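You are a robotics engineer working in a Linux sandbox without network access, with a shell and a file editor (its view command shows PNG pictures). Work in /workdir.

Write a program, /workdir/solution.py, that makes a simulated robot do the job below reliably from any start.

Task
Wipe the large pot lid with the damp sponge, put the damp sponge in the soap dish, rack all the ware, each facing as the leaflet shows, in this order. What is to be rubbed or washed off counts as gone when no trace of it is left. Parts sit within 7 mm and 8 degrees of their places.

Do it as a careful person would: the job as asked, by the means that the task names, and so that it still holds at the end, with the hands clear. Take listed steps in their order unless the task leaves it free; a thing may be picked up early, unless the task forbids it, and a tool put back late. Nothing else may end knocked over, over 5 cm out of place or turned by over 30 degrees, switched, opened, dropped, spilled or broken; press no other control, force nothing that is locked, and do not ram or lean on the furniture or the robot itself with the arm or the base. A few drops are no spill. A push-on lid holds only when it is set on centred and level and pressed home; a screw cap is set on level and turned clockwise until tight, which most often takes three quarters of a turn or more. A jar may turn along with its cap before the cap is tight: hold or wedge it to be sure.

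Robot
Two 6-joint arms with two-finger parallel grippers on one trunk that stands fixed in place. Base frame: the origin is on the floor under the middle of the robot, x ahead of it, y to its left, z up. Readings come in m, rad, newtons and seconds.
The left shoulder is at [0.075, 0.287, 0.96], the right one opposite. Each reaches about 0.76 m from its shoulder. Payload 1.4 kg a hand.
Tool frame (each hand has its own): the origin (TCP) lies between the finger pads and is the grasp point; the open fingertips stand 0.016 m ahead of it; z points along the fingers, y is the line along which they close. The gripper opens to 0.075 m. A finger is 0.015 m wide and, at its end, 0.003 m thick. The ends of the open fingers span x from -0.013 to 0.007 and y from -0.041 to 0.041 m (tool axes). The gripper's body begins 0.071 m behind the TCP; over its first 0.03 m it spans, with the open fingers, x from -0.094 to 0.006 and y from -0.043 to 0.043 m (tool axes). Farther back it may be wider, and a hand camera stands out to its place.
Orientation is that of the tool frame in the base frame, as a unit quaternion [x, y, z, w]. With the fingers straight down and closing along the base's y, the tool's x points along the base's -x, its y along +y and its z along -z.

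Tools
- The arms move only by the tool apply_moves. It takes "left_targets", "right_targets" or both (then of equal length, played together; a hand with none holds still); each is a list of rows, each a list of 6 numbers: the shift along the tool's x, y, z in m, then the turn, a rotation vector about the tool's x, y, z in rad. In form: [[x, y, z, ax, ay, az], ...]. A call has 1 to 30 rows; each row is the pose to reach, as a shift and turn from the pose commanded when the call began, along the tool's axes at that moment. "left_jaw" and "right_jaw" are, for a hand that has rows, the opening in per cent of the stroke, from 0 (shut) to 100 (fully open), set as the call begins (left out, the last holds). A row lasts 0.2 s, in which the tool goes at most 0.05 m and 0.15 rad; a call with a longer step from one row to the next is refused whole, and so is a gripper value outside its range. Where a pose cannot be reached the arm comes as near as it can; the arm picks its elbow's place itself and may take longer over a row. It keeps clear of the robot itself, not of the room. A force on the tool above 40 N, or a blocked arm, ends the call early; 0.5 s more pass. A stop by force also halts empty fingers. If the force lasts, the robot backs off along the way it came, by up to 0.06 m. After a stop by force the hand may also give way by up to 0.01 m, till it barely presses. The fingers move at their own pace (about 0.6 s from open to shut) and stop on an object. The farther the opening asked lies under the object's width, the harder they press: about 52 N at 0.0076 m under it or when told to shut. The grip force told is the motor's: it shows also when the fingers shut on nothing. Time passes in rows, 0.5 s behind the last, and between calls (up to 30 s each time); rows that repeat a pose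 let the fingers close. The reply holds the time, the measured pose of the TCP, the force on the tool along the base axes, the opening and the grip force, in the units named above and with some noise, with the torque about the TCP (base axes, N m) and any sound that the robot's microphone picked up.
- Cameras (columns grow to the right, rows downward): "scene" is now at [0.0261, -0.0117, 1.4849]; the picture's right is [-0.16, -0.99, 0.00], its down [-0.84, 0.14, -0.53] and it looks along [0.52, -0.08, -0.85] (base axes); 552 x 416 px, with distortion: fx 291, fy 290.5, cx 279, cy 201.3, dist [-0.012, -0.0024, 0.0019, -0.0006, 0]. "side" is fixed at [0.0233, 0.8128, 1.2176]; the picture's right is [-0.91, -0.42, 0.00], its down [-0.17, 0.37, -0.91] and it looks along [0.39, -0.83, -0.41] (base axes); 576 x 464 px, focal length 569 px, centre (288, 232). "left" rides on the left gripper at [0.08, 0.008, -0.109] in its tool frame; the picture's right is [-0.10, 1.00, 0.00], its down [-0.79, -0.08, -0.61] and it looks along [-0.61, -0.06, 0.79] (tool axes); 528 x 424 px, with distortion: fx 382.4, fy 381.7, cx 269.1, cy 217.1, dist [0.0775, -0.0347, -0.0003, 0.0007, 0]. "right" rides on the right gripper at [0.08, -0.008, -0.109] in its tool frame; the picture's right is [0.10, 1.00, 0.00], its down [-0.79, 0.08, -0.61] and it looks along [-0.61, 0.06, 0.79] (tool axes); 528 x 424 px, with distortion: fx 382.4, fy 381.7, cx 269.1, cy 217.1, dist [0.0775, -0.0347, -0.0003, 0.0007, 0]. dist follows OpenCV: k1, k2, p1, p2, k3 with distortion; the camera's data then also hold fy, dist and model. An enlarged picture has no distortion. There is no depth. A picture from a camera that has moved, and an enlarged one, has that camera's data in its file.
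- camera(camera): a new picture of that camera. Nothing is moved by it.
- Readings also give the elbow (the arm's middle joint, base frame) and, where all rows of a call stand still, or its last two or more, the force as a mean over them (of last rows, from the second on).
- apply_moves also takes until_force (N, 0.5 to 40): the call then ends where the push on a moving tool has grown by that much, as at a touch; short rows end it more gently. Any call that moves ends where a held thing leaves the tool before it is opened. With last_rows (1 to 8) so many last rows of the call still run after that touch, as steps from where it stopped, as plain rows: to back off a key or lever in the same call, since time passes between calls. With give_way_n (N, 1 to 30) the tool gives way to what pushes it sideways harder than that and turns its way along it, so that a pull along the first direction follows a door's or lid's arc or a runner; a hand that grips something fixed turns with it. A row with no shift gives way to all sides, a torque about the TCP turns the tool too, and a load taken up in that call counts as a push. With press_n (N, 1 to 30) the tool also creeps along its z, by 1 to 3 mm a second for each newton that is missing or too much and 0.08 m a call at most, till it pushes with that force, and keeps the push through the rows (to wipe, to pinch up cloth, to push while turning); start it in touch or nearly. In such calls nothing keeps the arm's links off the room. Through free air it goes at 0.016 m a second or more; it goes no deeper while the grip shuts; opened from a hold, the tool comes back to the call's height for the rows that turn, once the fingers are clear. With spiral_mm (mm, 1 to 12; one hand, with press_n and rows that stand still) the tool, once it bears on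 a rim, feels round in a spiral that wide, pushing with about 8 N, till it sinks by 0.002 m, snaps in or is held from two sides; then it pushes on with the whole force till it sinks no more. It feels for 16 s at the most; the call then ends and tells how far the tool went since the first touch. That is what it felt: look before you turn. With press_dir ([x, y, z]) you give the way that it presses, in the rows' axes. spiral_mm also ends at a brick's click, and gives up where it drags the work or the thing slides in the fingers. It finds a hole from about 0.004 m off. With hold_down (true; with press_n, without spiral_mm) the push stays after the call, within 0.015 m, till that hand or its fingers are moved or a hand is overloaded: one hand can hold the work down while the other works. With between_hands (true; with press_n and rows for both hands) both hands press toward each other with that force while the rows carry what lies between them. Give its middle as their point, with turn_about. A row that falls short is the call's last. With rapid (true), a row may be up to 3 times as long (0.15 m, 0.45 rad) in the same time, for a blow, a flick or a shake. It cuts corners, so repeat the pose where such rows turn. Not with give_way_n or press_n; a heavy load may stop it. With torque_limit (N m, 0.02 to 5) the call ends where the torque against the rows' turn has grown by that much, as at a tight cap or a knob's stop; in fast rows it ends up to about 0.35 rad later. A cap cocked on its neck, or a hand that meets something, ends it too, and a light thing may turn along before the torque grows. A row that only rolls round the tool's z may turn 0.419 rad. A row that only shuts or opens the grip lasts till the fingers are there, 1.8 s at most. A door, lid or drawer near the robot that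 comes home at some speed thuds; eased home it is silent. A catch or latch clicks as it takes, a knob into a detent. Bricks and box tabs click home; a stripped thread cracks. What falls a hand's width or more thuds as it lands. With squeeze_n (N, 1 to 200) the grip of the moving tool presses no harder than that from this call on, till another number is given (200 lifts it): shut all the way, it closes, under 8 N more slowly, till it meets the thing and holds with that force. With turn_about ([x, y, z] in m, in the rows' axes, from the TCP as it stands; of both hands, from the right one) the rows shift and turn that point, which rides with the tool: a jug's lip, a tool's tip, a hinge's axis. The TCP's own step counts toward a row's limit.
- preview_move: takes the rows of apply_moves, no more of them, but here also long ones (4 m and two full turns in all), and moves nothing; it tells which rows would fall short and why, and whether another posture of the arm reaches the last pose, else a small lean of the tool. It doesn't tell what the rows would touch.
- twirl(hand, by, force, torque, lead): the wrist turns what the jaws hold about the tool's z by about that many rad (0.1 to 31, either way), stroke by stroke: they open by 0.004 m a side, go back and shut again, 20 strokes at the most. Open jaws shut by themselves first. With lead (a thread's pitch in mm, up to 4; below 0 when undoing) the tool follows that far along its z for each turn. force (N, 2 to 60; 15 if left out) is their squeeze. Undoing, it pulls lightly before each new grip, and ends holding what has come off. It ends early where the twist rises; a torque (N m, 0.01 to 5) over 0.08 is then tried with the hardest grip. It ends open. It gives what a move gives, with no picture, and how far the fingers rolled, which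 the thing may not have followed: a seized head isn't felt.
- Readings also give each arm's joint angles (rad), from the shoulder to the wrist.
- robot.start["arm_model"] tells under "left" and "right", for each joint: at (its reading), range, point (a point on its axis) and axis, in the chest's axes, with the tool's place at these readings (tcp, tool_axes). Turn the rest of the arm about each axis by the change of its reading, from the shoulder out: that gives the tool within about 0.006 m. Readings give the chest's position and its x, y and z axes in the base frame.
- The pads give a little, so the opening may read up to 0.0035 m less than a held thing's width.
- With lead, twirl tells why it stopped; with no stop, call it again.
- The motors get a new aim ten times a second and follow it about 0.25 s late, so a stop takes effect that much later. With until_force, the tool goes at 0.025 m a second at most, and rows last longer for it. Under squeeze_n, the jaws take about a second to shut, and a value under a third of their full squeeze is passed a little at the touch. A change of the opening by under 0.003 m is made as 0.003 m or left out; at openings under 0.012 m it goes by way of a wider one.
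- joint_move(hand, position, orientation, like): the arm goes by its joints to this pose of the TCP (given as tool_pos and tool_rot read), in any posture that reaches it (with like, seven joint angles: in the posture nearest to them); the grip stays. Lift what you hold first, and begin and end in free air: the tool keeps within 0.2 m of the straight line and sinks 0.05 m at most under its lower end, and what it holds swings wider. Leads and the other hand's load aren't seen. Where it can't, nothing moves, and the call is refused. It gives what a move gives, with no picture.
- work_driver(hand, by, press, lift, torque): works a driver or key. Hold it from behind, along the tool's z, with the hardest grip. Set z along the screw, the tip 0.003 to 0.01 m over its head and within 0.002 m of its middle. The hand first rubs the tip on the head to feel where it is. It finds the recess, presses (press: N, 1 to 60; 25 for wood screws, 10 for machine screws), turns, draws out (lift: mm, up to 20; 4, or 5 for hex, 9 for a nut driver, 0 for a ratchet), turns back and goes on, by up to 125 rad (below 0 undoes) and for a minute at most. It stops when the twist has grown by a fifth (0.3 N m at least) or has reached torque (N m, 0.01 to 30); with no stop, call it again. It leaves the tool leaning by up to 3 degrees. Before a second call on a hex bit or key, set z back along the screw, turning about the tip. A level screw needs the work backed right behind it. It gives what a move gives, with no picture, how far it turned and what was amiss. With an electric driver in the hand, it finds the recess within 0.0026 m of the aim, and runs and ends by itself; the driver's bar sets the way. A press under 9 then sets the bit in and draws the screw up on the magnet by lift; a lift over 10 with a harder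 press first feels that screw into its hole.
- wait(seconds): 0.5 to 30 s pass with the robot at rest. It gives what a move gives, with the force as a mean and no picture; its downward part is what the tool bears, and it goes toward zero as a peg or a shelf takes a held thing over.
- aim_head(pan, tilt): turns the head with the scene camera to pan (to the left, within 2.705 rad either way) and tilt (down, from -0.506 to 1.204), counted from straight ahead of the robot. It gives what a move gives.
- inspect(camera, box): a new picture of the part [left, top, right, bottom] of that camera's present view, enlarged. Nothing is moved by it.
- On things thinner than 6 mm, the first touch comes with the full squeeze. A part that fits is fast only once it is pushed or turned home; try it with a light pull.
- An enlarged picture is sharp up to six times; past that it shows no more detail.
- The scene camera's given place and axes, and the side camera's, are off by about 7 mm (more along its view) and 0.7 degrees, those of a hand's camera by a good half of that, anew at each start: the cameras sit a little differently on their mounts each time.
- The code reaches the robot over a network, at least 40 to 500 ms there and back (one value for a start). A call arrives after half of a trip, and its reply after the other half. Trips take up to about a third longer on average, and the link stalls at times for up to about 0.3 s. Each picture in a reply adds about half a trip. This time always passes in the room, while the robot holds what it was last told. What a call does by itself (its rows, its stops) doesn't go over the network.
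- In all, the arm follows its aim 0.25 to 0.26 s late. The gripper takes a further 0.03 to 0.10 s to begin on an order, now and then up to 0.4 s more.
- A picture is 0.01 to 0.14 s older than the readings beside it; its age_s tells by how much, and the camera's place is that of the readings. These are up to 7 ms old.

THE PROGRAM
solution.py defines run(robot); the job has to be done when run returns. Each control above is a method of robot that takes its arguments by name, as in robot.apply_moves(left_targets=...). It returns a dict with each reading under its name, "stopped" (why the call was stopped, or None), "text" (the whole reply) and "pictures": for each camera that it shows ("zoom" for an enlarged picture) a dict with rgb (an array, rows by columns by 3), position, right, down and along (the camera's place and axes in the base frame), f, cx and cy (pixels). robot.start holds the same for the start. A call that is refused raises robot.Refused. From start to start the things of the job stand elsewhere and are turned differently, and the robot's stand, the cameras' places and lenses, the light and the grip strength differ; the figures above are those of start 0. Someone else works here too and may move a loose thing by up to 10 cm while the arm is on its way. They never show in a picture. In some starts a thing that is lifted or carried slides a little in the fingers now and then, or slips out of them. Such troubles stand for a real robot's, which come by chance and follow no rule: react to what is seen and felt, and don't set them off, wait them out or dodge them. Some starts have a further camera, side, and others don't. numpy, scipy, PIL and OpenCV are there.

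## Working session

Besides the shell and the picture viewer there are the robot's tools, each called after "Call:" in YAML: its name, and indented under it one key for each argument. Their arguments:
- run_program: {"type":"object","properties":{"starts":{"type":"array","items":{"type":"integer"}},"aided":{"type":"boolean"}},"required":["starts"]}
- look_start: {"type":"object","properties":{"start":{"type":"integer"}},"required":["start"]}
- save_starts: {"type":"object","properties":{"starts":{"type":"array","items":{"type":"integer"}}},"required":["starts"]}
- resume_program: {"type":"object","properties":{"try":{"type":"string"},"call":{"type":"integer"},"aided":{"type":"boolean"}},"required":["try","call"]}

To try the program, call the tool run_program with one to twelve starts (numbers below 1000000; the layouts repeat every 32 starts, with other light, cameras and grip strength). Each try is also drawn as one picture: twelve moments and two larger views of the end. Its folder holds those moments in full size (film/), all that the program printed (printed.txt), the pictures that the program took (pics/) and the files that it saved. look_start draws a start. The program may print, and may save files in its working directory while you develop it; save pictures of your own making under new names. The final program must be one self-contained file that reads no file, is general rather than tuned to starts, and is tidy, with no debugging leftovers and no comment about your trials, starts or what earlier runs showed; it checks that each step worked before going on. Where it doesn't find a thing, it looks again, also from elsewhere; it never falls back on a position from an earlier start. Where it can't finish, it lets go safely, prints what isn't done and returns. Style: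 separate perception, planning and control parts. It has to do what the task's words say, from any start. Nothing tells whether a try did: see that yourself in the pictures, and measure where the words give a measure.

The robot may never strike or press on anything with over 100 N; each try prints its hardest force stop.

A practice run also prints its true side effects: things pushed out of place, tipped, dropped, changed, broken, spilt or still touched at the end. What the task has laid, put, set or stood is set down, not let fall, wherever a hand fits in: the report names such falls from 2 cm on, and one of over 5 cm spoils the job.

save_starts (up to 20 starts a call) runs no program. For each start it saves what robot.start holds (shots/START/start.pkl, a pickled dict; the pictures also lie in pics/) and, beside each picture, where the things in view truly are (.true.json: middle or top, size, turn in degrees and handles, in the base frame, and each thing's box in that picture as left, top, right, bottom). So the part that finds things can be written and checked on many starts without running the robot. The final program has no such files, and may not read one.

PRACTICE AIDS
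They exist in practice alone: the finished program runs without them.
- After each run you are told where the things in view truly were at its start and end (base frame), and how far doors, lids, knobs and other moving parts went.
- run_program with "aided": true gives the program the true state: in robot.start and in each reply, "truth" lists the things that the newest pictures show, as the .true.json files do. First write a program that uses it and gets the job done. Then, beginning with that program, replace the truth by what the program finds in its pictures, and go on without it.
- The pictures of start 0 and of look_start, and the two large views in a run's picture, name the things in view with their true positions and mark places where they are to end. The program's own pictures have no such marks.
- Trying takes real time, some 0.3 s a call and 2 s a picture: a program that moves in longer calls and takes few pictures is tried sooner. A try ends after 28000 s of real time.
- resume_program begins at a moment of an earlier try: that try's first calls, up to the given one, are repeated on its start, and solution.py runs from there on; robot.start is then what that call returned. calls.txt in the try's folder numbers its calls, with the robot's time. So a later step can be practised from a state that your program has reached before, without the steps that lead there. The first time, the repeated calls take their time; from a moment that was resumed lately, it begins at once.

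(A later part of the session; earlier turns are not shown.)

View /workdir/pics/l.png

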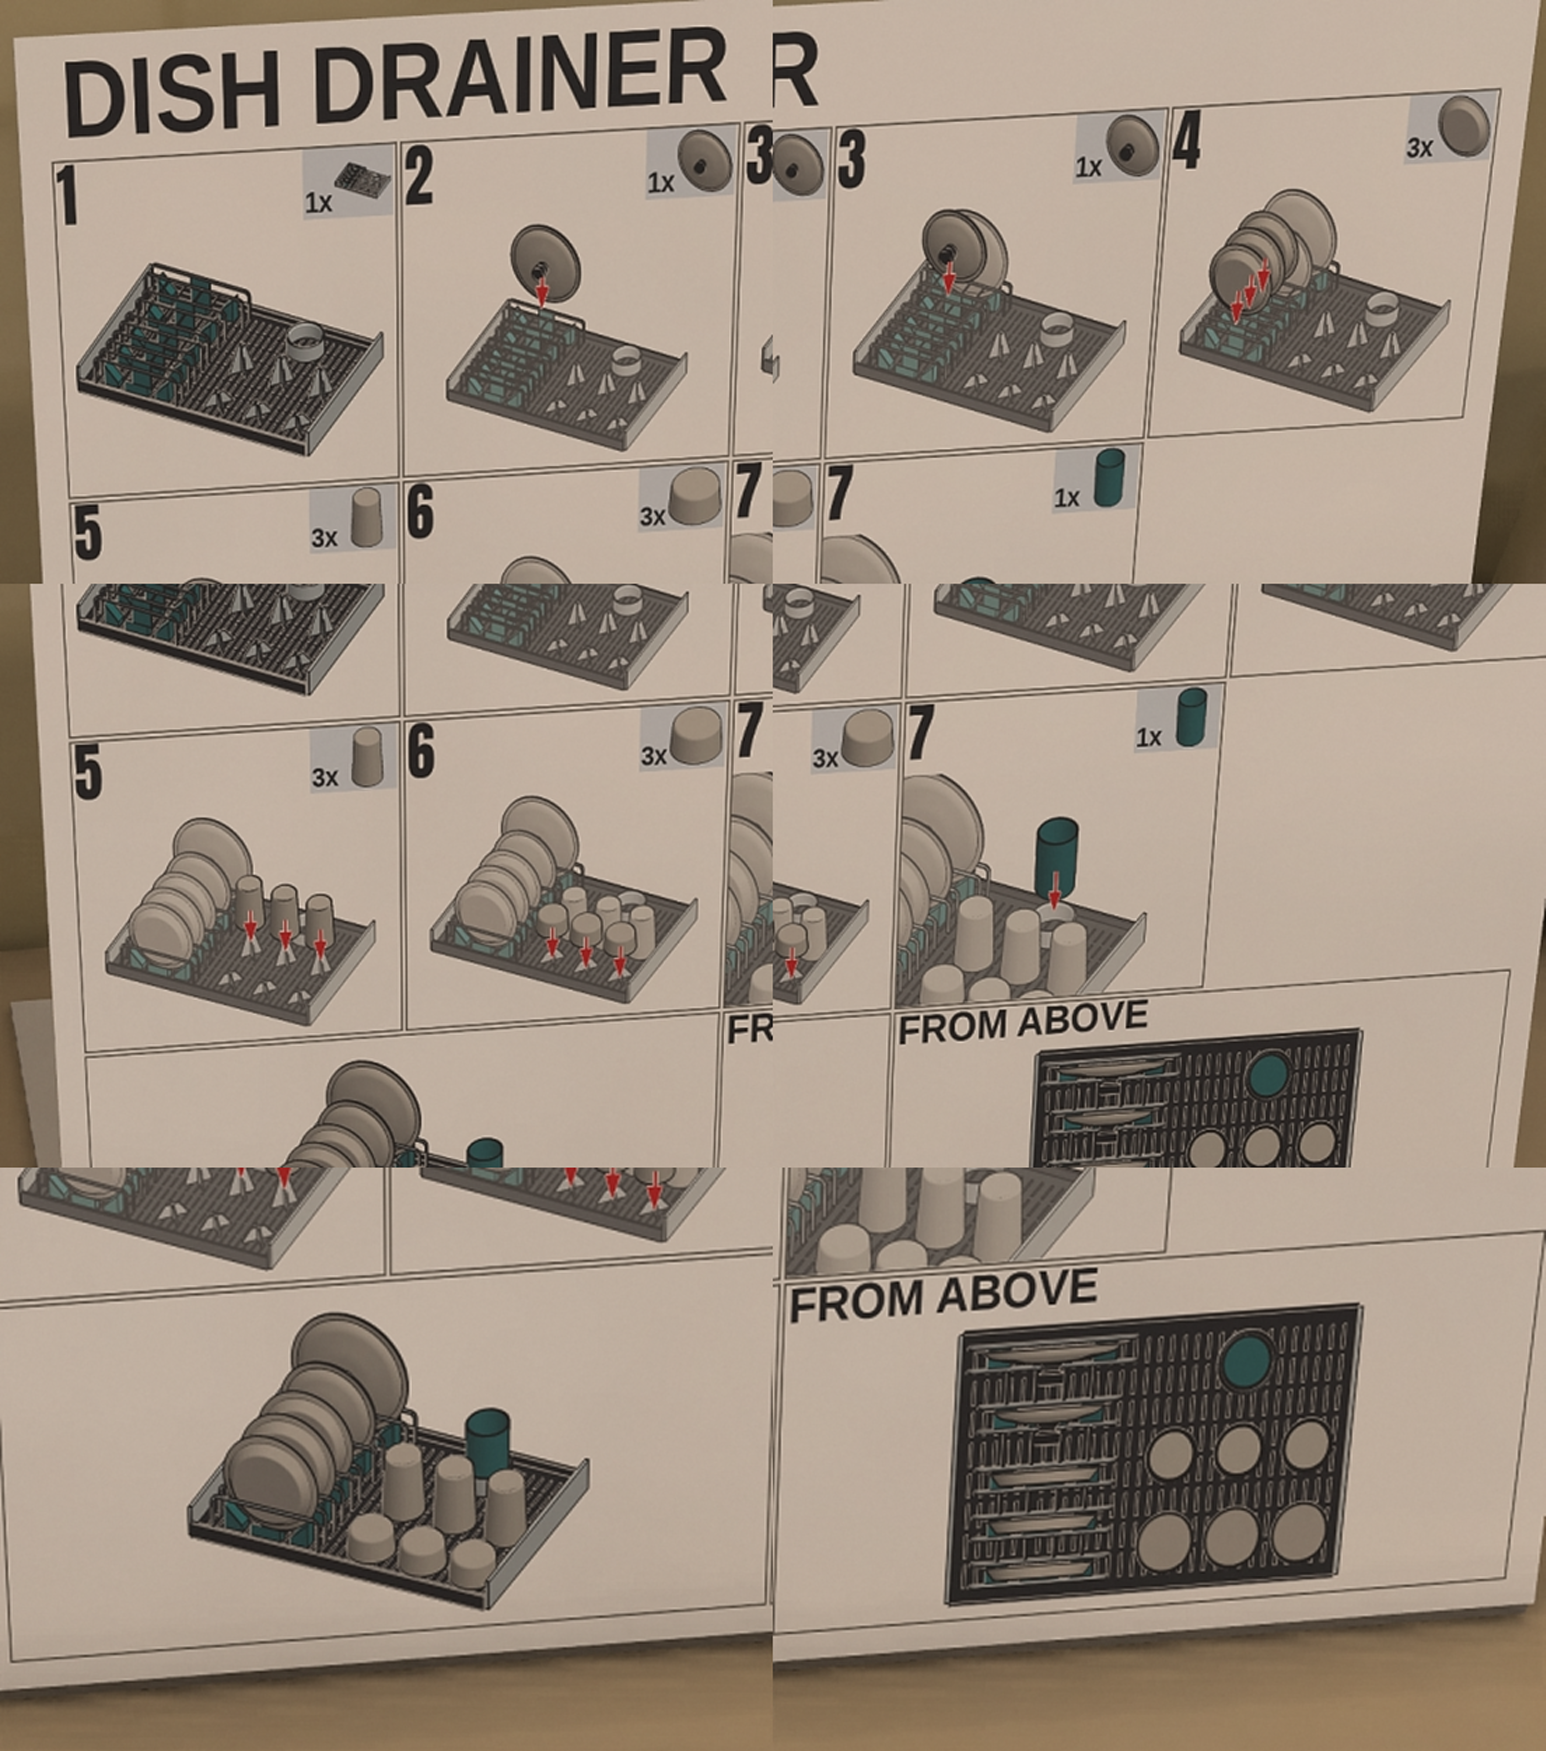

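View /workdir/runs/004_start0/film.png

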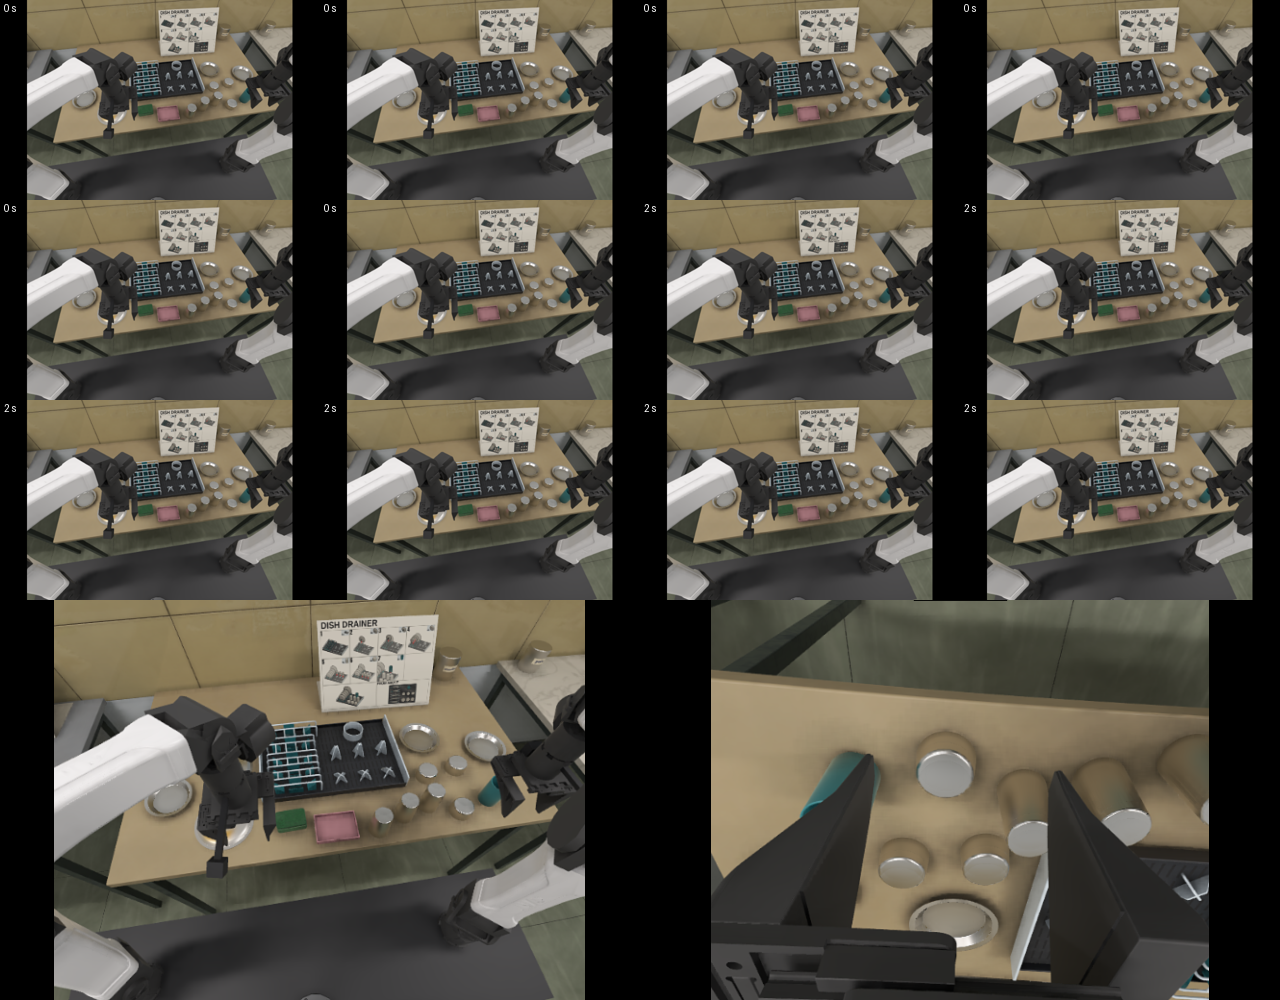

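```bash
cd /workdir; cat > solution.py <<'EOF'
import numpy as np, os, time, pickle
from scipy.spatial.transform import Rotation as Rot
def run(robot):
    print(os.getcwd(), os.listdir('.'))
    t=time.time()
    r=robot.apply_moves(left_targets=[[0,0.04*i,-0.01*i,0,0,0] for i in range(1,11)],right_targets=[[0,-0.02*i,-0.01*i,0,0,0] for i in range(1,11)])
    print(time.time()-t, r['text'], r['pictures'].keys())
    t=time.time()
    r=robot.camera(camera='scene')
    print(time.time()-t, r['text'], r.keys())
    for box in ([210,115,300,205],[275,115,375,205],[355,120,405,165],[85,175,155,230],[140,205,215,265],[140,140,210,190],[225,205,325,260],[325,160,445,255],[425,170,485,220]):
        r=robot.inspect(camera='scene',box=box)
    for box in ([90,180,280,290],[180,160,330,250],[10,320,135,400],[145,285,275,365],[60,255,165,320],[250,220,370,295],[305,135,405,240]):
        r=robot.inspect(camera='side',box=box)
    t=time.time()
    r=robot.preview_move(left_targets=[[0,0,0.3,0,0,0],[-0.9,0,0,0,0,0]])
    print(time.time()-t, r['text'], r.keys())
    t=time.time()
    r=robot.joint_move(hand='left',position=[0.3,0.3,1.0],orientation=[0,1,0,0])
    print(time.time()-t, r['text'], r.keys())
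    t=time.time()
    r=robot.wait(seconds=1)
    print(time.time()-t, r['text'], r.keys())
    pickle.dump(1,open('test.pkl','wb'))
EOF
```

```text
(no output)
```

Call:
run_program:
  starts: [0]

```text
start 0: the program ran to its end; ended at 8 s after 21 calls; force stops 0; side effects: none; picture: runs/005_start0/film.png
truly, at the start (base frame, m): 
truly, at the end (base frame, m): 
ld fall short', 'pictures'])
0.6296432018280029 t: 6.5
left_tool_pos: [0.2964, 0.2995, 1.0016]
left_tool_rot: [-0.012, 1.0, 0.003, -0.006]
left_wrist_force: [-1.1, -0.5, -1.0]
left_wrist_torque: [-0.01, 0.04, 0.02]
left_opening: 0.0751
left_grip_force: 0.1
left_joint angles: [0.002, 0.045, 0.0, 1.695, 1.414, 1.578, 0.026]
left_elbow: [0.092, 0.2999, 1.2241]
right_tool_pos: [0.2448, -0.578, 1.0181]
right_tool_rot: [0.009, 1.0, -0.004, -0.002]
right_wrist_force: [-0.8, 1.0, -1.6]
right_wrist_torque: [-0.04, -0.04, 0.0]
right_opening: 0.0751
right_grip_force: 0.0
right_joint angles: [-0.88, 0.358, 0.0, 1.25, 1.529, 1.578, -0.86]
right_elbow: [0.1322, -0.3869, 1.2071]
chest position: [-0.0001, -0.0001, 0.9599]
chest axes: [[1.0, 0.0, 0.0], [0.0, 1.0, 0.0], [0.0, 0.0, 1.0]]
head pan, tilt: [-0.161, 1.014] dict_keys(['stopped', 'text', 't', 'left_tool_pos', 'left_tool_rot', 'left_wrist_force', 'left_wrist_torque', 'left_opening', 'left_grip_force', 'left_joint angles', 'left_elbow', 'right_tool_pos', 'right_tool_rot', 'right_wrist_force', 'right_wrist_torque', 'right_opening', 'right_grip_force', 'right_joint angles', 'right_elbow', 'chest position', 'chest axes', 'head pan, tilt', 'pictures'])
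0.912031888961792 t: 8.1
left_tool_pos: [0.2987, 0.3011, 1.001]
left_tool_rot: [-0.003, 1.0, 0.003, -0.003]
left_wrist_force: [-1.2, -0.3, -0.3]
left_mean force: [-0.4, 0.07, 0.02]
left_wrist_torque: [-0.01, 0.01, 0.01]
left_opening: 0.0751
left_grip_force: 0.0
left_joint angles: [-0.002, 0.047, 0.0, 1.695, 1.405, 1.576, 0.005]
left_elbow: [0.092, 0.2999, 1.2241]
right_tool_pos: [0.2448, -0.578, 1.0181]
right_tool_rot: [0.009, 1.0, -0.004, -0.002]
right_wrist_force: [-0.9, 1.8, -1.2]
right_mean force: [-0.99, 1.34, -1.03]
right_wrist_torque: [-0.02, -0.01, 0.0]
right_opening: 0.0751
right_grip_force: 0.1
right_joint angles: [-0.88, 0.358, 0.0, 1.25, 1.529, 1.578, -0.86]
right_elbow: [0.1322, -0.3869, 1.2071]
chest position: [-0.0001, -0.0001, 0.9599]
chest axes: [[1.0, 0.0, 0.0], [0.0, 1.0, 0.0], [0.0, 0.0, 1.0]]
head pan, tilt: [-0.161, 1.014] dict_keys(['stopped', 'text', 't', 'left_tool_pos', 'left_tool_rot', 'left_wrist_force', 'left_mean force', 'left_wrist_torque', 'left_opening', 'left_grip_force', 'left_joint angles', 'left_elbow', 'right_tool_pos', 'right_tool_rot', 'right_wrist_force', 'right_mean force', 'right_wrist_torque', 'right_opening', 'right_grip_force', 'right_joint angles', 'right_elbow', 'chest position', 'chest axes', 'head pan, tilt', 'pictures'])
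```

```bash
cd /workdir; ls runs/005_start0 runs/005_start0/pics | tr '\n' ' '; grep -v -E "^(left|right|chest|head)" runs/005_start0/printed.txt | cut -c1-900; head -22 runs/005_start0/printed.txt | cut -c1-200; python3 -c "
import cv2, numpy as np,glob
fs=sorted(glob.glob('runs/005_start0/pics/*zoom.png'))
ims=[cv2.resize(cv2.imread(f),(552,417)) for f in fs]
cv2.imwrite('pics/a.png',np.vstack([np.hstack(ims[i*3:i*3+3]) for i in range(3)]))
ims=[cv2.imread(f) for f in fs[9:]]; ims+= [ims[0]*0]*2
cv2.imwrite('pics/b.png',np.vstack([np.hstack(ims[i*3:i*3+3]) for i in range(3)]))
"
```

```text
runs/005_start0: calls.txt film film.png pics printed.txt solution.py test.pkl  runs/005_start0/pics: 000_left.json 000_left.png 000_right.json 000_right.png 000_scene.json 000_scene.png 000_side.json 000_side.png 002_scene.json 002_scene.png 003_zoom.json 003_zoom.png 004_zoom.json 004_zoom.png 005_zoom.json 005_zoom.png 006_zoom.json 006_zoom.png 007_zoom.json 007_zoom.png 008_zoom.json 008_zoom.png 009_zoom.json 009_zoom.png 010_zoom.json 010_zoom.png 011_zoom.json 011_zoom.png 012_zoom.json 012_zoom.png 013_zoom.json 013_zoom.png 014_zoom.json 014_zoom.png 015_zoom.json 015_zoom.png 016_zoom.json 016_zoom.png 017_zoom.json 017_zoom.png 018_zoom.json 018_zoom.png /workdir/runs/005_start0 ['.link', 'solution.py', 'printed.txt', 'pics']
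1.0509886741638184 t: 1.6
0.4736800193786621 taken dict_keys(['stopped', 'text', 'taken', 'pictures'])
0.23254036903381348 left hand would fall short: row 1, 2 (row 1: the arm would meet the robot's body; short by 0.005 m and 0.0 rad; no clear posture reaches the last pose from here) dict_keys(['stopped', 'text', 'left hand would fall short', 'pictures'])
0.6296432018280029 t: 6.5
0.912031888961792 t: 8.1
/workdir/runs/005_start0 ['.link', 'solution.py', 'printed.txt', 'pics']
1.0509886741638184 t: 1.6
left_tool_pos: [0.2648, 0.2508, 1.035]
left_tool_rot: [-0.003, 1.0, 0.004, 0.007]
left_wrist_force: [1.2, -0.7, 0.5]
left_wrist_torque: [-0.02, 0.02, 0.01]
left_opening: 0.0751
left_grip_force: 0.1
left_joint angles: [0.202, -0.059, 0.0, 1.663, 1.527, 1.581, 0.206]
left_elbow: [0.064, 0.299, 1.224]
left hand out of reach, approached as far as the arm can: row 5 (row 5: joint 4 at its end (1 is at the shoulder); short by 0.042 m and 0.0 rad)
right_tool_pos: [0.246, -0.5793, 1.0176]
right_tool_rot: [0.012, 1.0, -0.008, 0.002]
right_wrist_force: [-0.9, 1.5, -1.5]
right_wrist_torque: [0.0, 0.03, 0.0]
right_opening: 0.0751
right_grip_force: 0.1
right_joint angles: [-0.88, 0.356, 0.0, 1.253, 1.518, 1.578, -0.855]
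right_elbow: [0.1312, -0.3859, 1.207]
right hand out of reach, approached as far as the arm can: row 5 (row 5: joint 4 at its end (1 is at the shoulder); short by 0.006 m and 0.0 rad)
left joints allow a turn about the tool's z of: [1.396, -0.873]
right joints allow a turn about the tool's z of: [0.175, -1.047]
```

View /workdir/pics/a.png

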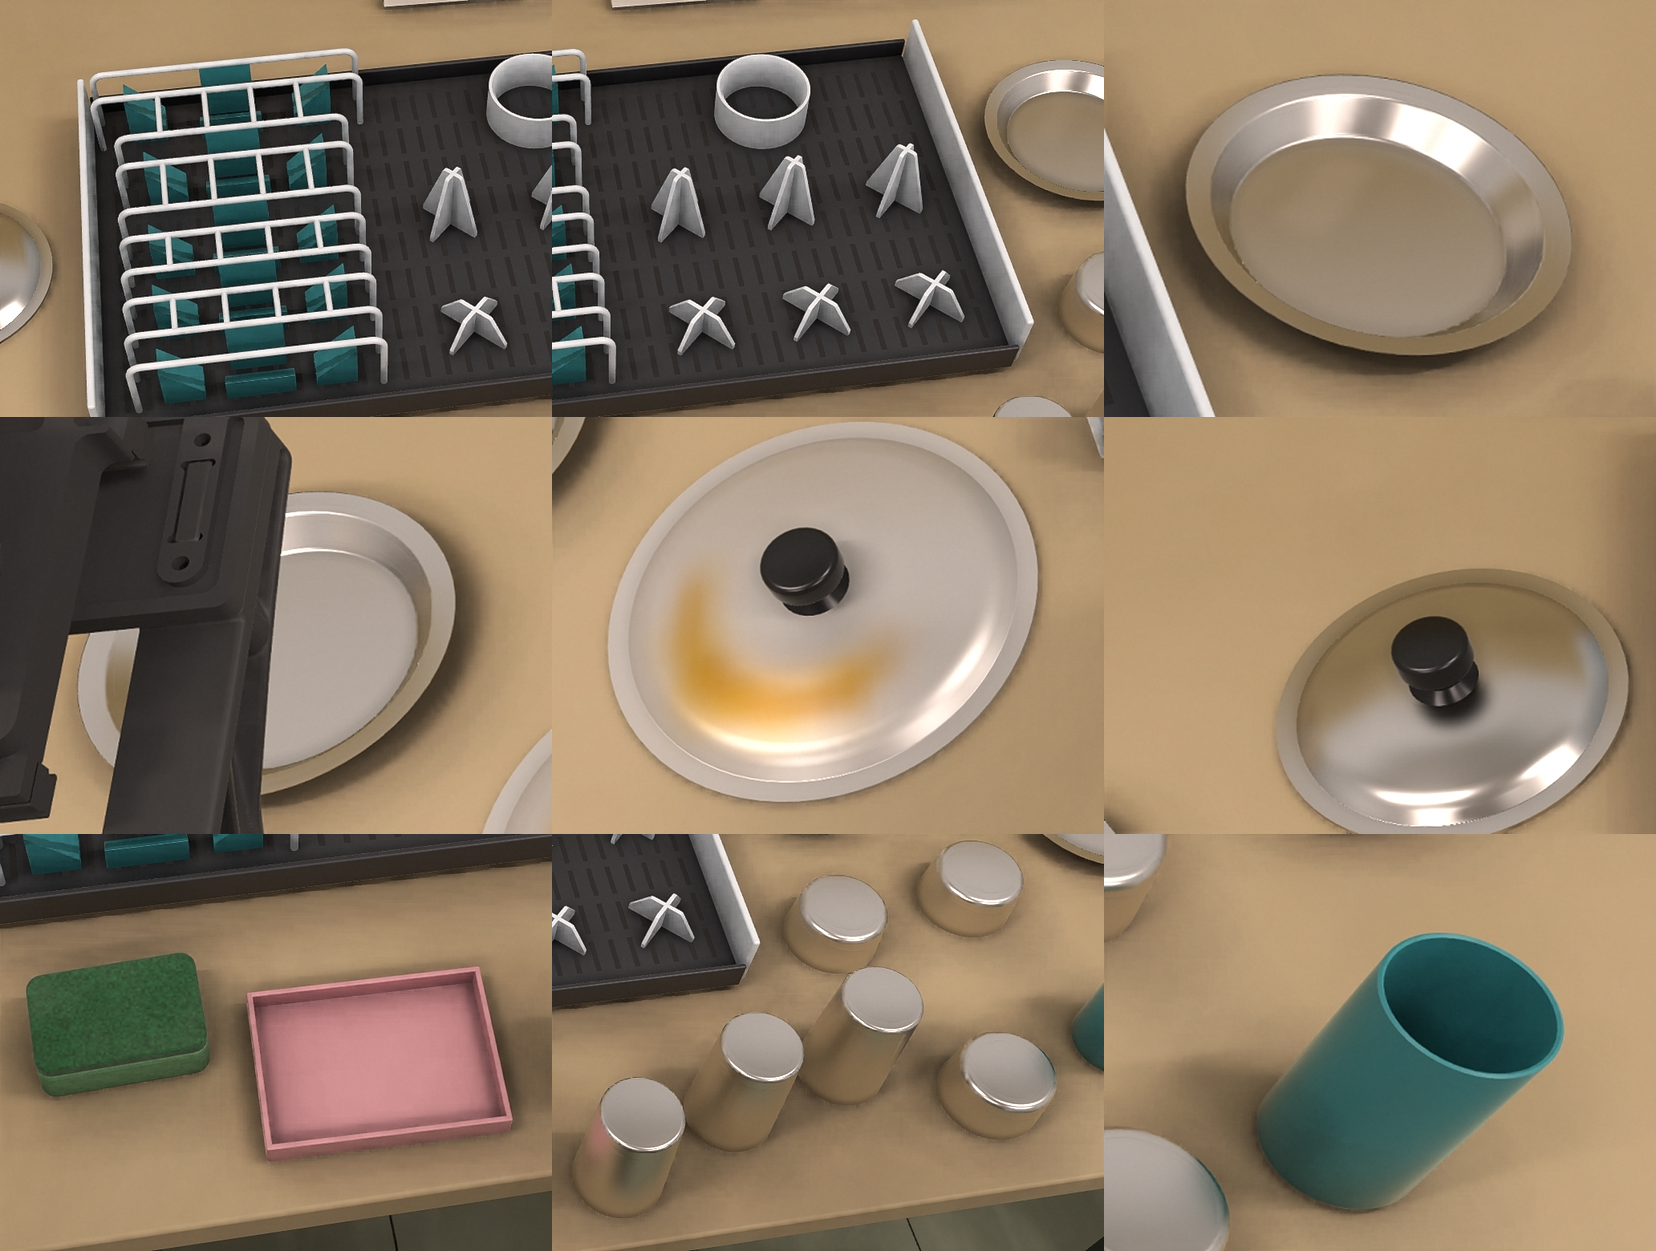

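View /workdir/pics/b.png

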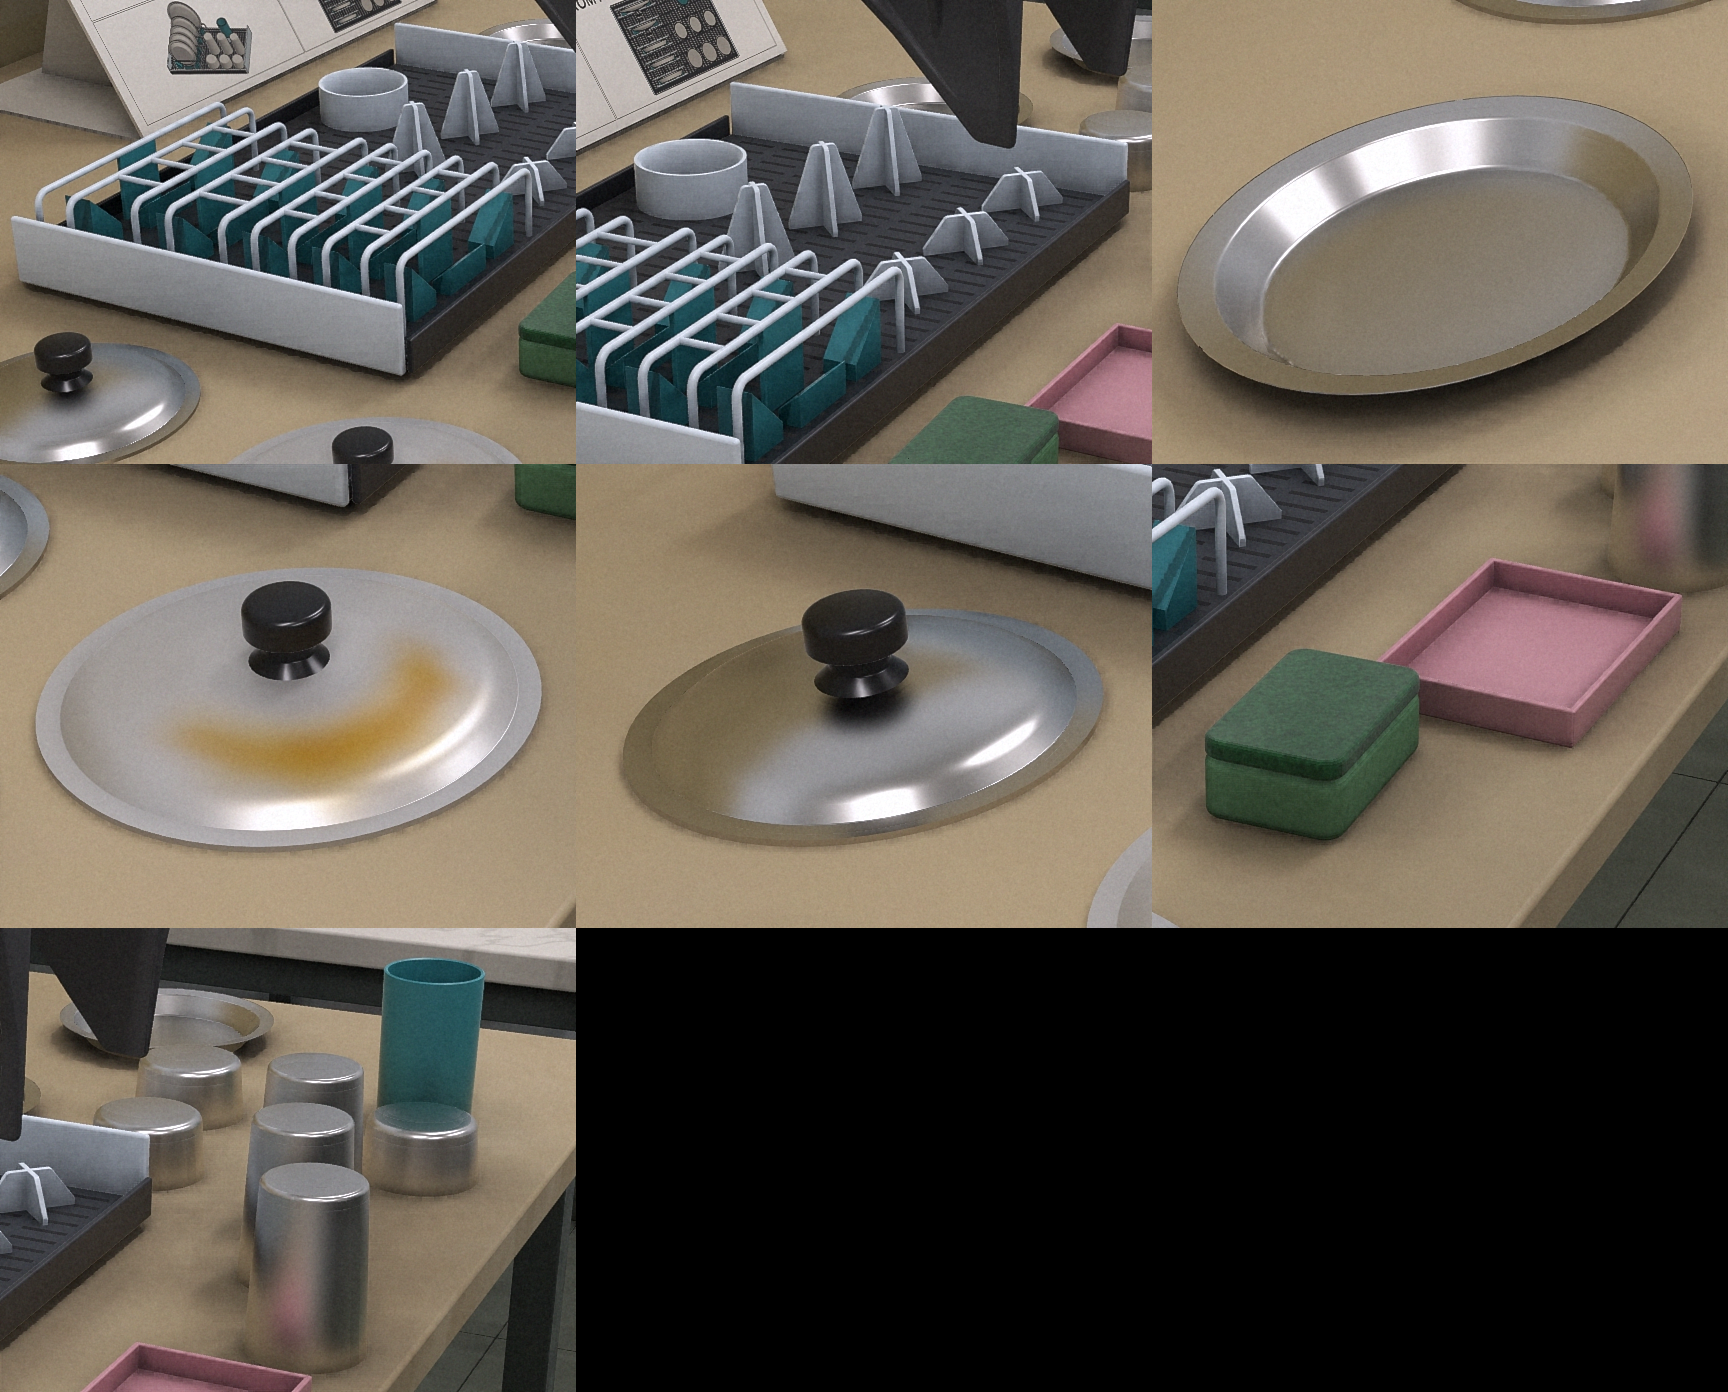

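```bash
mkdir -p /workdir/dev; cd /workdir; cat > dev/u.py <<'EOF'
import numpy as np, cv2, json, glob
np.set_printoptions(precision=4,suppress=True,linewidth=170)
def load(path):
    d=json.load(open(path[:-4]+'.json'))
    d={k:(np.array(v,float) if isinstance(v,list) else v) for k,v in d.items()}
    d['rgb']=cv2.imread(path)[:,:,::-1].copy()
    return d
def ray(p,u,v):
    x=(u-p['cx'])/p['f']; y=(v-p['cy'])/p.get('fy',p['f'])
    if 'dist' in p:
        x,y=cv2.undistortPoints(np.array([[[x,y]]],float),np.eye(3),np.array(p['dist'],float))[0,0]
    d=p['right']*x+p['down']*y+p['along']; return d/np.linalg.norm(d)
def tri(obs):
    A=np.zeros((3,3));b=np.zeros(3)
    L=[]
    for p,u,v in obs:
        d=ray(p,u,v);M=np.eye(3)-np.outer(d,d);A+=M;b+=M@p['position'];L.append((M,p['position']))
    X=np.linalg.solve(A,b)
    return X,max(np.linalg.norm(M@(X-o)) for M,o in L)
def onz(p,u,v,z):
    d=ray(p,u,v);return p['position']+d*(z-p['position'][2])/d[2]
def montage(ims,out,cols=3,size=None,labels=None):
    ims=[cv2.imread(i) if isinstance(i,str) else np.ascontiguousarray(i) for i in ims]
    size=size or (ims[0].shape[1],ims[0].shape[0])
    ims=[cv2.resize(i,size,interpolation=cv2.INTER_AREA) for i in ims]
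    if labels is not None:
        for i,l in zip(ims,labels): cv2.putText(i,str(l),(5,18),0,0.55,(0,0,255),2)
    while len(ims)%cols: ims.append(ims[0]*0)
    cv2.imwrite(out,np.vstack([np.hstack(ims[i:i+cols]) for i in range(0,len(ims),cols)]))
EOF
cat > dev/t1.py <<'EOF'
from u import *
P={i:load(f'../runs/005_start0/pics/{i:03d}_zoom.png') for i in range(3,19)}
def T(n,a,ua,va,b,ub,vb):
    X,e=tri([(P[a],ua%552,va%417),(P[b],ub%576,vb%464)]); print(n,X,round(e,4)); return X
T('rw rear',4,916,21,13,732,85);T('rw front',4,1031,321,13,1127,146)
T('lw rear',3,80,81,12,13,218);T('lw front',3,92,412,12,404,304)
T('tp',4,681,173,13,754,184);T('tp',4,795,160,13,823,143);T('tp',4,907,149,13,885,106)
T('sp',4,703,308,13,902,256);T('sp',4,821,296,13,964,210);T('sp',4,936,283,13,1022,171)
T('ring',4,763,85,13,691,157)
T('knobL',7,800,559,15,286,600);T('knobS',8,1430,643,16,853,610)
T('dish',9,480,969,17,1494,561);T('dish',9,511,1119,17,1681,596);T('dish',9,269,1149,17,1573,712)
T('dishbottom',9,269,1160,17,1571,745)
T('tumb',10,643,1113,18,314,1182);T('tumb',10,762,1046,18,303,1120);T('tumb',10,883,999,18,315,1068)
T('bowl',10,1007,1067,18,422,1119);T('bowl',10,843,908,18,148,1113);T('bowl',10,979,872,18,190,1059)
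T('teal',11,1470,1005,18,434,971)
T('sponge',9,117,1010,17,1312,705)
EOF
cd dev; python3 t1.py
```

```text
rw rear [ 0.7535 -0.3564  0.786 ] 0.0039
rw front [ 0.475  -0.3525  0.7868] 0.0034
lw rear [0.7533 0.0932 0.7926] 0.0019
lw front [0.4734 0.0971 0.7949] 0.003
tp [ 0.6145 -0.1507  0.8075] 0.0028
tp [ 0.6146 -0.2288  0.8066] 0.0031
tp [ 0.6141 -0.3063  0.8057] 0.004
sp [ 0.5225 -0.1488  0.7813] 0.0034
sp [ 0.5221 -0.2269  0.7801] 0.0048
sp [ 0.5214 -0.3048  0.7783] 0.0048
ring [ 0.7064 -0.2295  0.7847] 0.0023
knobL [0.4285 0.2126 0.7849] 0.002
knobS [0.6287 0.1951 0.7837] 0.0013
dish [ 0.4042 -0.1671  0.7555] 0.0039
dish [ 0.3203 -0.1635  0.757 ] 0.0043
dish [ 0.323  -0.0446  0.7582] 0.004
dishbottom [ 0.323  -0.0444  0.7445] 0.0042
tumb [ 0.3446 -0.2286  0.8233] 0.004
tumb [ 0.3781 -0.3129  0.8224] 0.0042
tumb [ 0.3999 -0.3989  0.8213] 0.0048
bowl [ 0.3647 -0.4873  0.7718] 0.0047
bowl [ 0.5036 -0.4277  0.773 ] 0.005
bowl [ 0.52   -0.5361  0.7714] 0.0053
teal [ 0.3905 -0.5913  0.8263] 0.0059
sponge [0.4003 0.0194 0.7739] 0.0033
```

```bash
cd /workdir; cat > dev/kin.py <<'EOF'
import numpy as np
from scipy.spatial.transform import Rotation
LIVE=[0,1,3,4,5,6]
def rot(v): return Rotation.from_rotvec(v).as_matrix()
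def rotvec(R): return Rotation.from_matrix(R).as_rotvec()
def pose(R,p):
    T=np.eye(4);T[:3,:3]=R;T[:3,3]=p;return T
def inv(T): return pose(T[:3,:3].T,-T[:3,:3].T@T[:3,3])
def skew(a): return np.array([[0,-a[2],a[1]],[a[2],0,-a[0]],[-a[1],a[0],0.]])
DOWN=np.diag([-1.,1,-1])
def tool(p,yaw=0,pitch=0,roll=0):
    """pitch: lean of the fingers from straight down toward the heading yaw."""
    return pose(rot([0,0,yaw])@rot([0,-pitch,0])@DOWN@rot([0,0,roll]),p)
class Kin:
    def __init__(s,start,hand):
        m=start['arm_model'][hand]
        C=pose(np.array(start['chest axes']).T,start['chest position'])
        s.at=np.array(m['at'])[LIVE]; s.lim=np.array(m['range'])[LIVE]
        s.pt=np.array(m['point'])[LIVE]@C[:3,:3].T+C[:3,3]
        s.ax=np.array(m['axis'])[LIVE]@C[:3,:3].T; s.ax/=np.linalg.norm(s.ax,axis=1)[:,None]
        s.T0=C@pose(Rotation.from_matrix(np.array(m['tool_axes']).T).as_matrix(),m['tcp'])
        s.K=[skew(a) for a in s.ax]
    def chain(s,q):
        T=np.eye(4);P=[];A=[]
        for i in range(6):
            P.append(T[:3,:3]@s.pt[i]+T[:3,3]);A.append(T[:3,:3]@s.ax[i])
            d=q[i]-s.at[i];R=np.eye(3)+np.sin(d)*s.K[i]+(1-np.cos(d))*s.K[i]@s.K[i]
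            T=T@pose(R,s.pt[i]-R@s.pt[i])
        return T@s.T0,np.array(P),np.array(A)
    def fk(s,q): return s.chain(q)[0]
    def ik(s,T,q0=None,n=60):
        q=np.array(s.at if q0 is None else q0,float)
        for _ in range(n):
            F,P,A=s.chain(q)
            e=np.r_[T[:3,3]-F[:3,3],0.2*rotvec(T[:3,:3]@F[:3,:3].T)]
            if np.linalg.norm(e)<1e-5: break
            J=np.vstack([np.cross(A,F[:3,3]-P).T,0.2*A.T])
            d=np.linalg.solve(J.T@J+1e-5*np.eye(6),J.T@e)
            q=np.clip(q+d*min(1,0.4/np.abs(d).max()),s.lim[:,0],s.lim[:,1])
        return q,np.linalg.norm(e)
def read(r,h): return pose(Rotation.from_quat(r[h+'_tool_rot']).as_matrix(),r[h+'_tool_pos'])
def joints(r,h): return np.array(r[h+'_joint angles'])[LIVE]
EOF
cat > dev/t2.py <<'EOF'
from u import *; from kin import *
import pickle
st=pickle.load(open('../shots/0/start.pkl','rb'))
K={h:Kin(st,h) for h in('left','right')}
print(K['left'].fk([-0.002, 0.047, 1.695, 1.405, 1.576, 0.005])[:3,3],[0.2987, 0.3011, 1.001])
print(K['right'].fk([-0.88, 0.358, 1.25, 1.529, 1.578, -0.86])[:3,3],[0.2448, -0.578, 1.0181])
for h in K:
    F,P,A=K[h].chain([0,0,np.pi/2,0,np.pi/2,0]); print(F,P,A,sep='\n')
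for s in range(0,32,5):
    st=pickle.load(open(f'../shots/{s}/start.pkl','rb'))
    F,P,A=Kin(st,'left').chain([0,0,np.pi/2,0,np.pi/2,0]); p=st['pictures']; print(s,F[:3,3],st['chest position'],p['scene']['position'],p['scene']['f'],p['left']['f'],p['left']['rgb'].shape,st['left_opening'],st['head pan, tilt'])
    T=read(st,'left');c=p['left'];print('   ',(inv(T)@np.r_[c['position'],1])[:3],T[:3,:3].T@c['along'],T[:3,:3].T@c['right'], p['side']['position'])
EOF
cd dev; python3 t2.py
```

```text
[0.2986 0.3011 1.0009] [0.2987, 0.3011, 1.001]
[ 0.2448 -0.578   1.0179] [0.2448, -0.578, 1.0181]
[[ 0.     -0.0002  1.      0.5652]
 [-0.0001  1.      0.0002  0.3   ]
 [-1.     -0.0001  0.      1.2398]
 [ 0.      0.      0.      1.    ]]
[[0.0599 0.2999 0.919 ]
 [0.0799 0.2998 0.9599]
 [0.0799 0.2999 1.2239]
 [0.3249 0.2999 1.2839]
 [0.3988 0.2999 1.3234]
 [0.4342 0.3    1.2839]]
[[ 0.      0.     -1.    ]
 [-0.0001  1.      0.    ]
 [-0.0001  1.     -0.    ]
 [-0.0001  1.     -0.    ]
 [ 0.      0.      1.    ]
 [-1.     -0.0002 -0.    ]]
[[ 0.0001 -0.      1.      0.5652]
 [ 0.0001  1.      0.     -0.3   ]
 [-1.      0.0001  0.0001  1.24  ]
 [ 0.      0.      0.      1.    ]]
[[ 0.0599 -0.3001  0.919 ]
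 [ 0.0799 -0.3     0.9599]
 [ 0.0799 -0.3     1.2239]
 [ 0.3249 -0.3001  1.284 ]
 [ 0.3989 -0.3001  1.3234]
 [ 0.4342 -0.3     1.284 ]]
[[ 0.      0.      1.    ]
 [-0.      1.      0.    ]
 [-0.      1.      0.    ]
 [-0.      1.      0.    ]
 [ 0.0001  0.     -1.    ]
 [ 1.      0.      0.0001]]
0 [0.5652 0.3    1.2398] [-0.0001, -0.0001, 0.9599] [ 0.0261 -0.0117  1.4849] 291.0 382.4 (424, 528, 3) 0.0751 [-0.161, 1.014]
    [ 0.0802  0.0087 -0.1101] [-0.6104 -0.0604  0.7898] [-0.0976  0.9952  0.0005] [0.0233 0.8128 1.2176]
5 [0.5655 0.3003 1.24  ] [0.0002, 0.0002, 0.96] [ 0.0329 -0.003   1.4915] 228.9 382.4 (424, 528, 3) 0.075 [-0.038, 0.927]
    [ 0.0803  0.0084 -0.11  ] [-0.6115 -0.0581  0.7891] [-0.097   0.9953 -0.0019] [0.0783 0.9448 1.2225]
10 [0.5653 0.3001 1.24  ] [0.0001, 0.0001, 0.96] [ 0.0261 -0.01    1.4845] 263.8 382.4 (424, 528, 3) 0.0749 [-0.138, 1.019]
    [ 0.0802  0.0084 -0.1105] [-0.6091 -0.0603  0.7908] [-0.0988  0.9951 -0.0002] [ 0.0758 -1.1659  1.1285]
15 [0.5652 0.3004 1.24  ] [0.0001, 0.0002, 0.9601] [0.0307 0.0023 1.4887] 264.3 382.4 (424, 528, 3) 0.075 [0.03, 0.962]
    [ 0.0803  0.0084 -0.1103] [-0.6093 -0.0604  0.7907] [-0.0979  0.9951  0.0005] [-0.1549  1.3016  1.2685]
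20 [0.5654 0.2999 1.2401] [0.0001, -0.0001, 0.9601] [ 0.0254 -0.0021  1.4831] 251.5 382.4 (424, 528, 3) 0.075 [-0.03, 1.038]
    [ 0.0802  0.0086 -0.1104] [-0.6089 -0.06    0.791 ] [-0.0978  0.9953  0.0003] [0.0047 1.0245 1.393 ]
25 [0.5654 0.2999 1.2401] [0.0001, -0.0001, 0.9601] [ 0.0333 -0.0045  1.4921] 289.1 382.4 (424, 528, 3) 0.075 [-0.058, 0.918]
    [ 0.0802  0.0085 -0.1103] [-0.6095 -0.0627  0.7903] [-0.0995  0.9951  0.0021] [-1.2287 -1.6405  1.572 ]
30 [0.5653 0.3004 1.2398] [0.0001, 0.0001, 0.9597] [ 0.0272 -0.0044  1.4851] 259.8 382.4 (424, 528, 3) 0.075 [-0.059, 1.011]
    [ 0.0799  0.0085 -0.1104] [-0.6081 -0.0603  0.7916] [-0.0965  0.9953  0.0016] [ 0.2057 -1.1274  1.0839]
```

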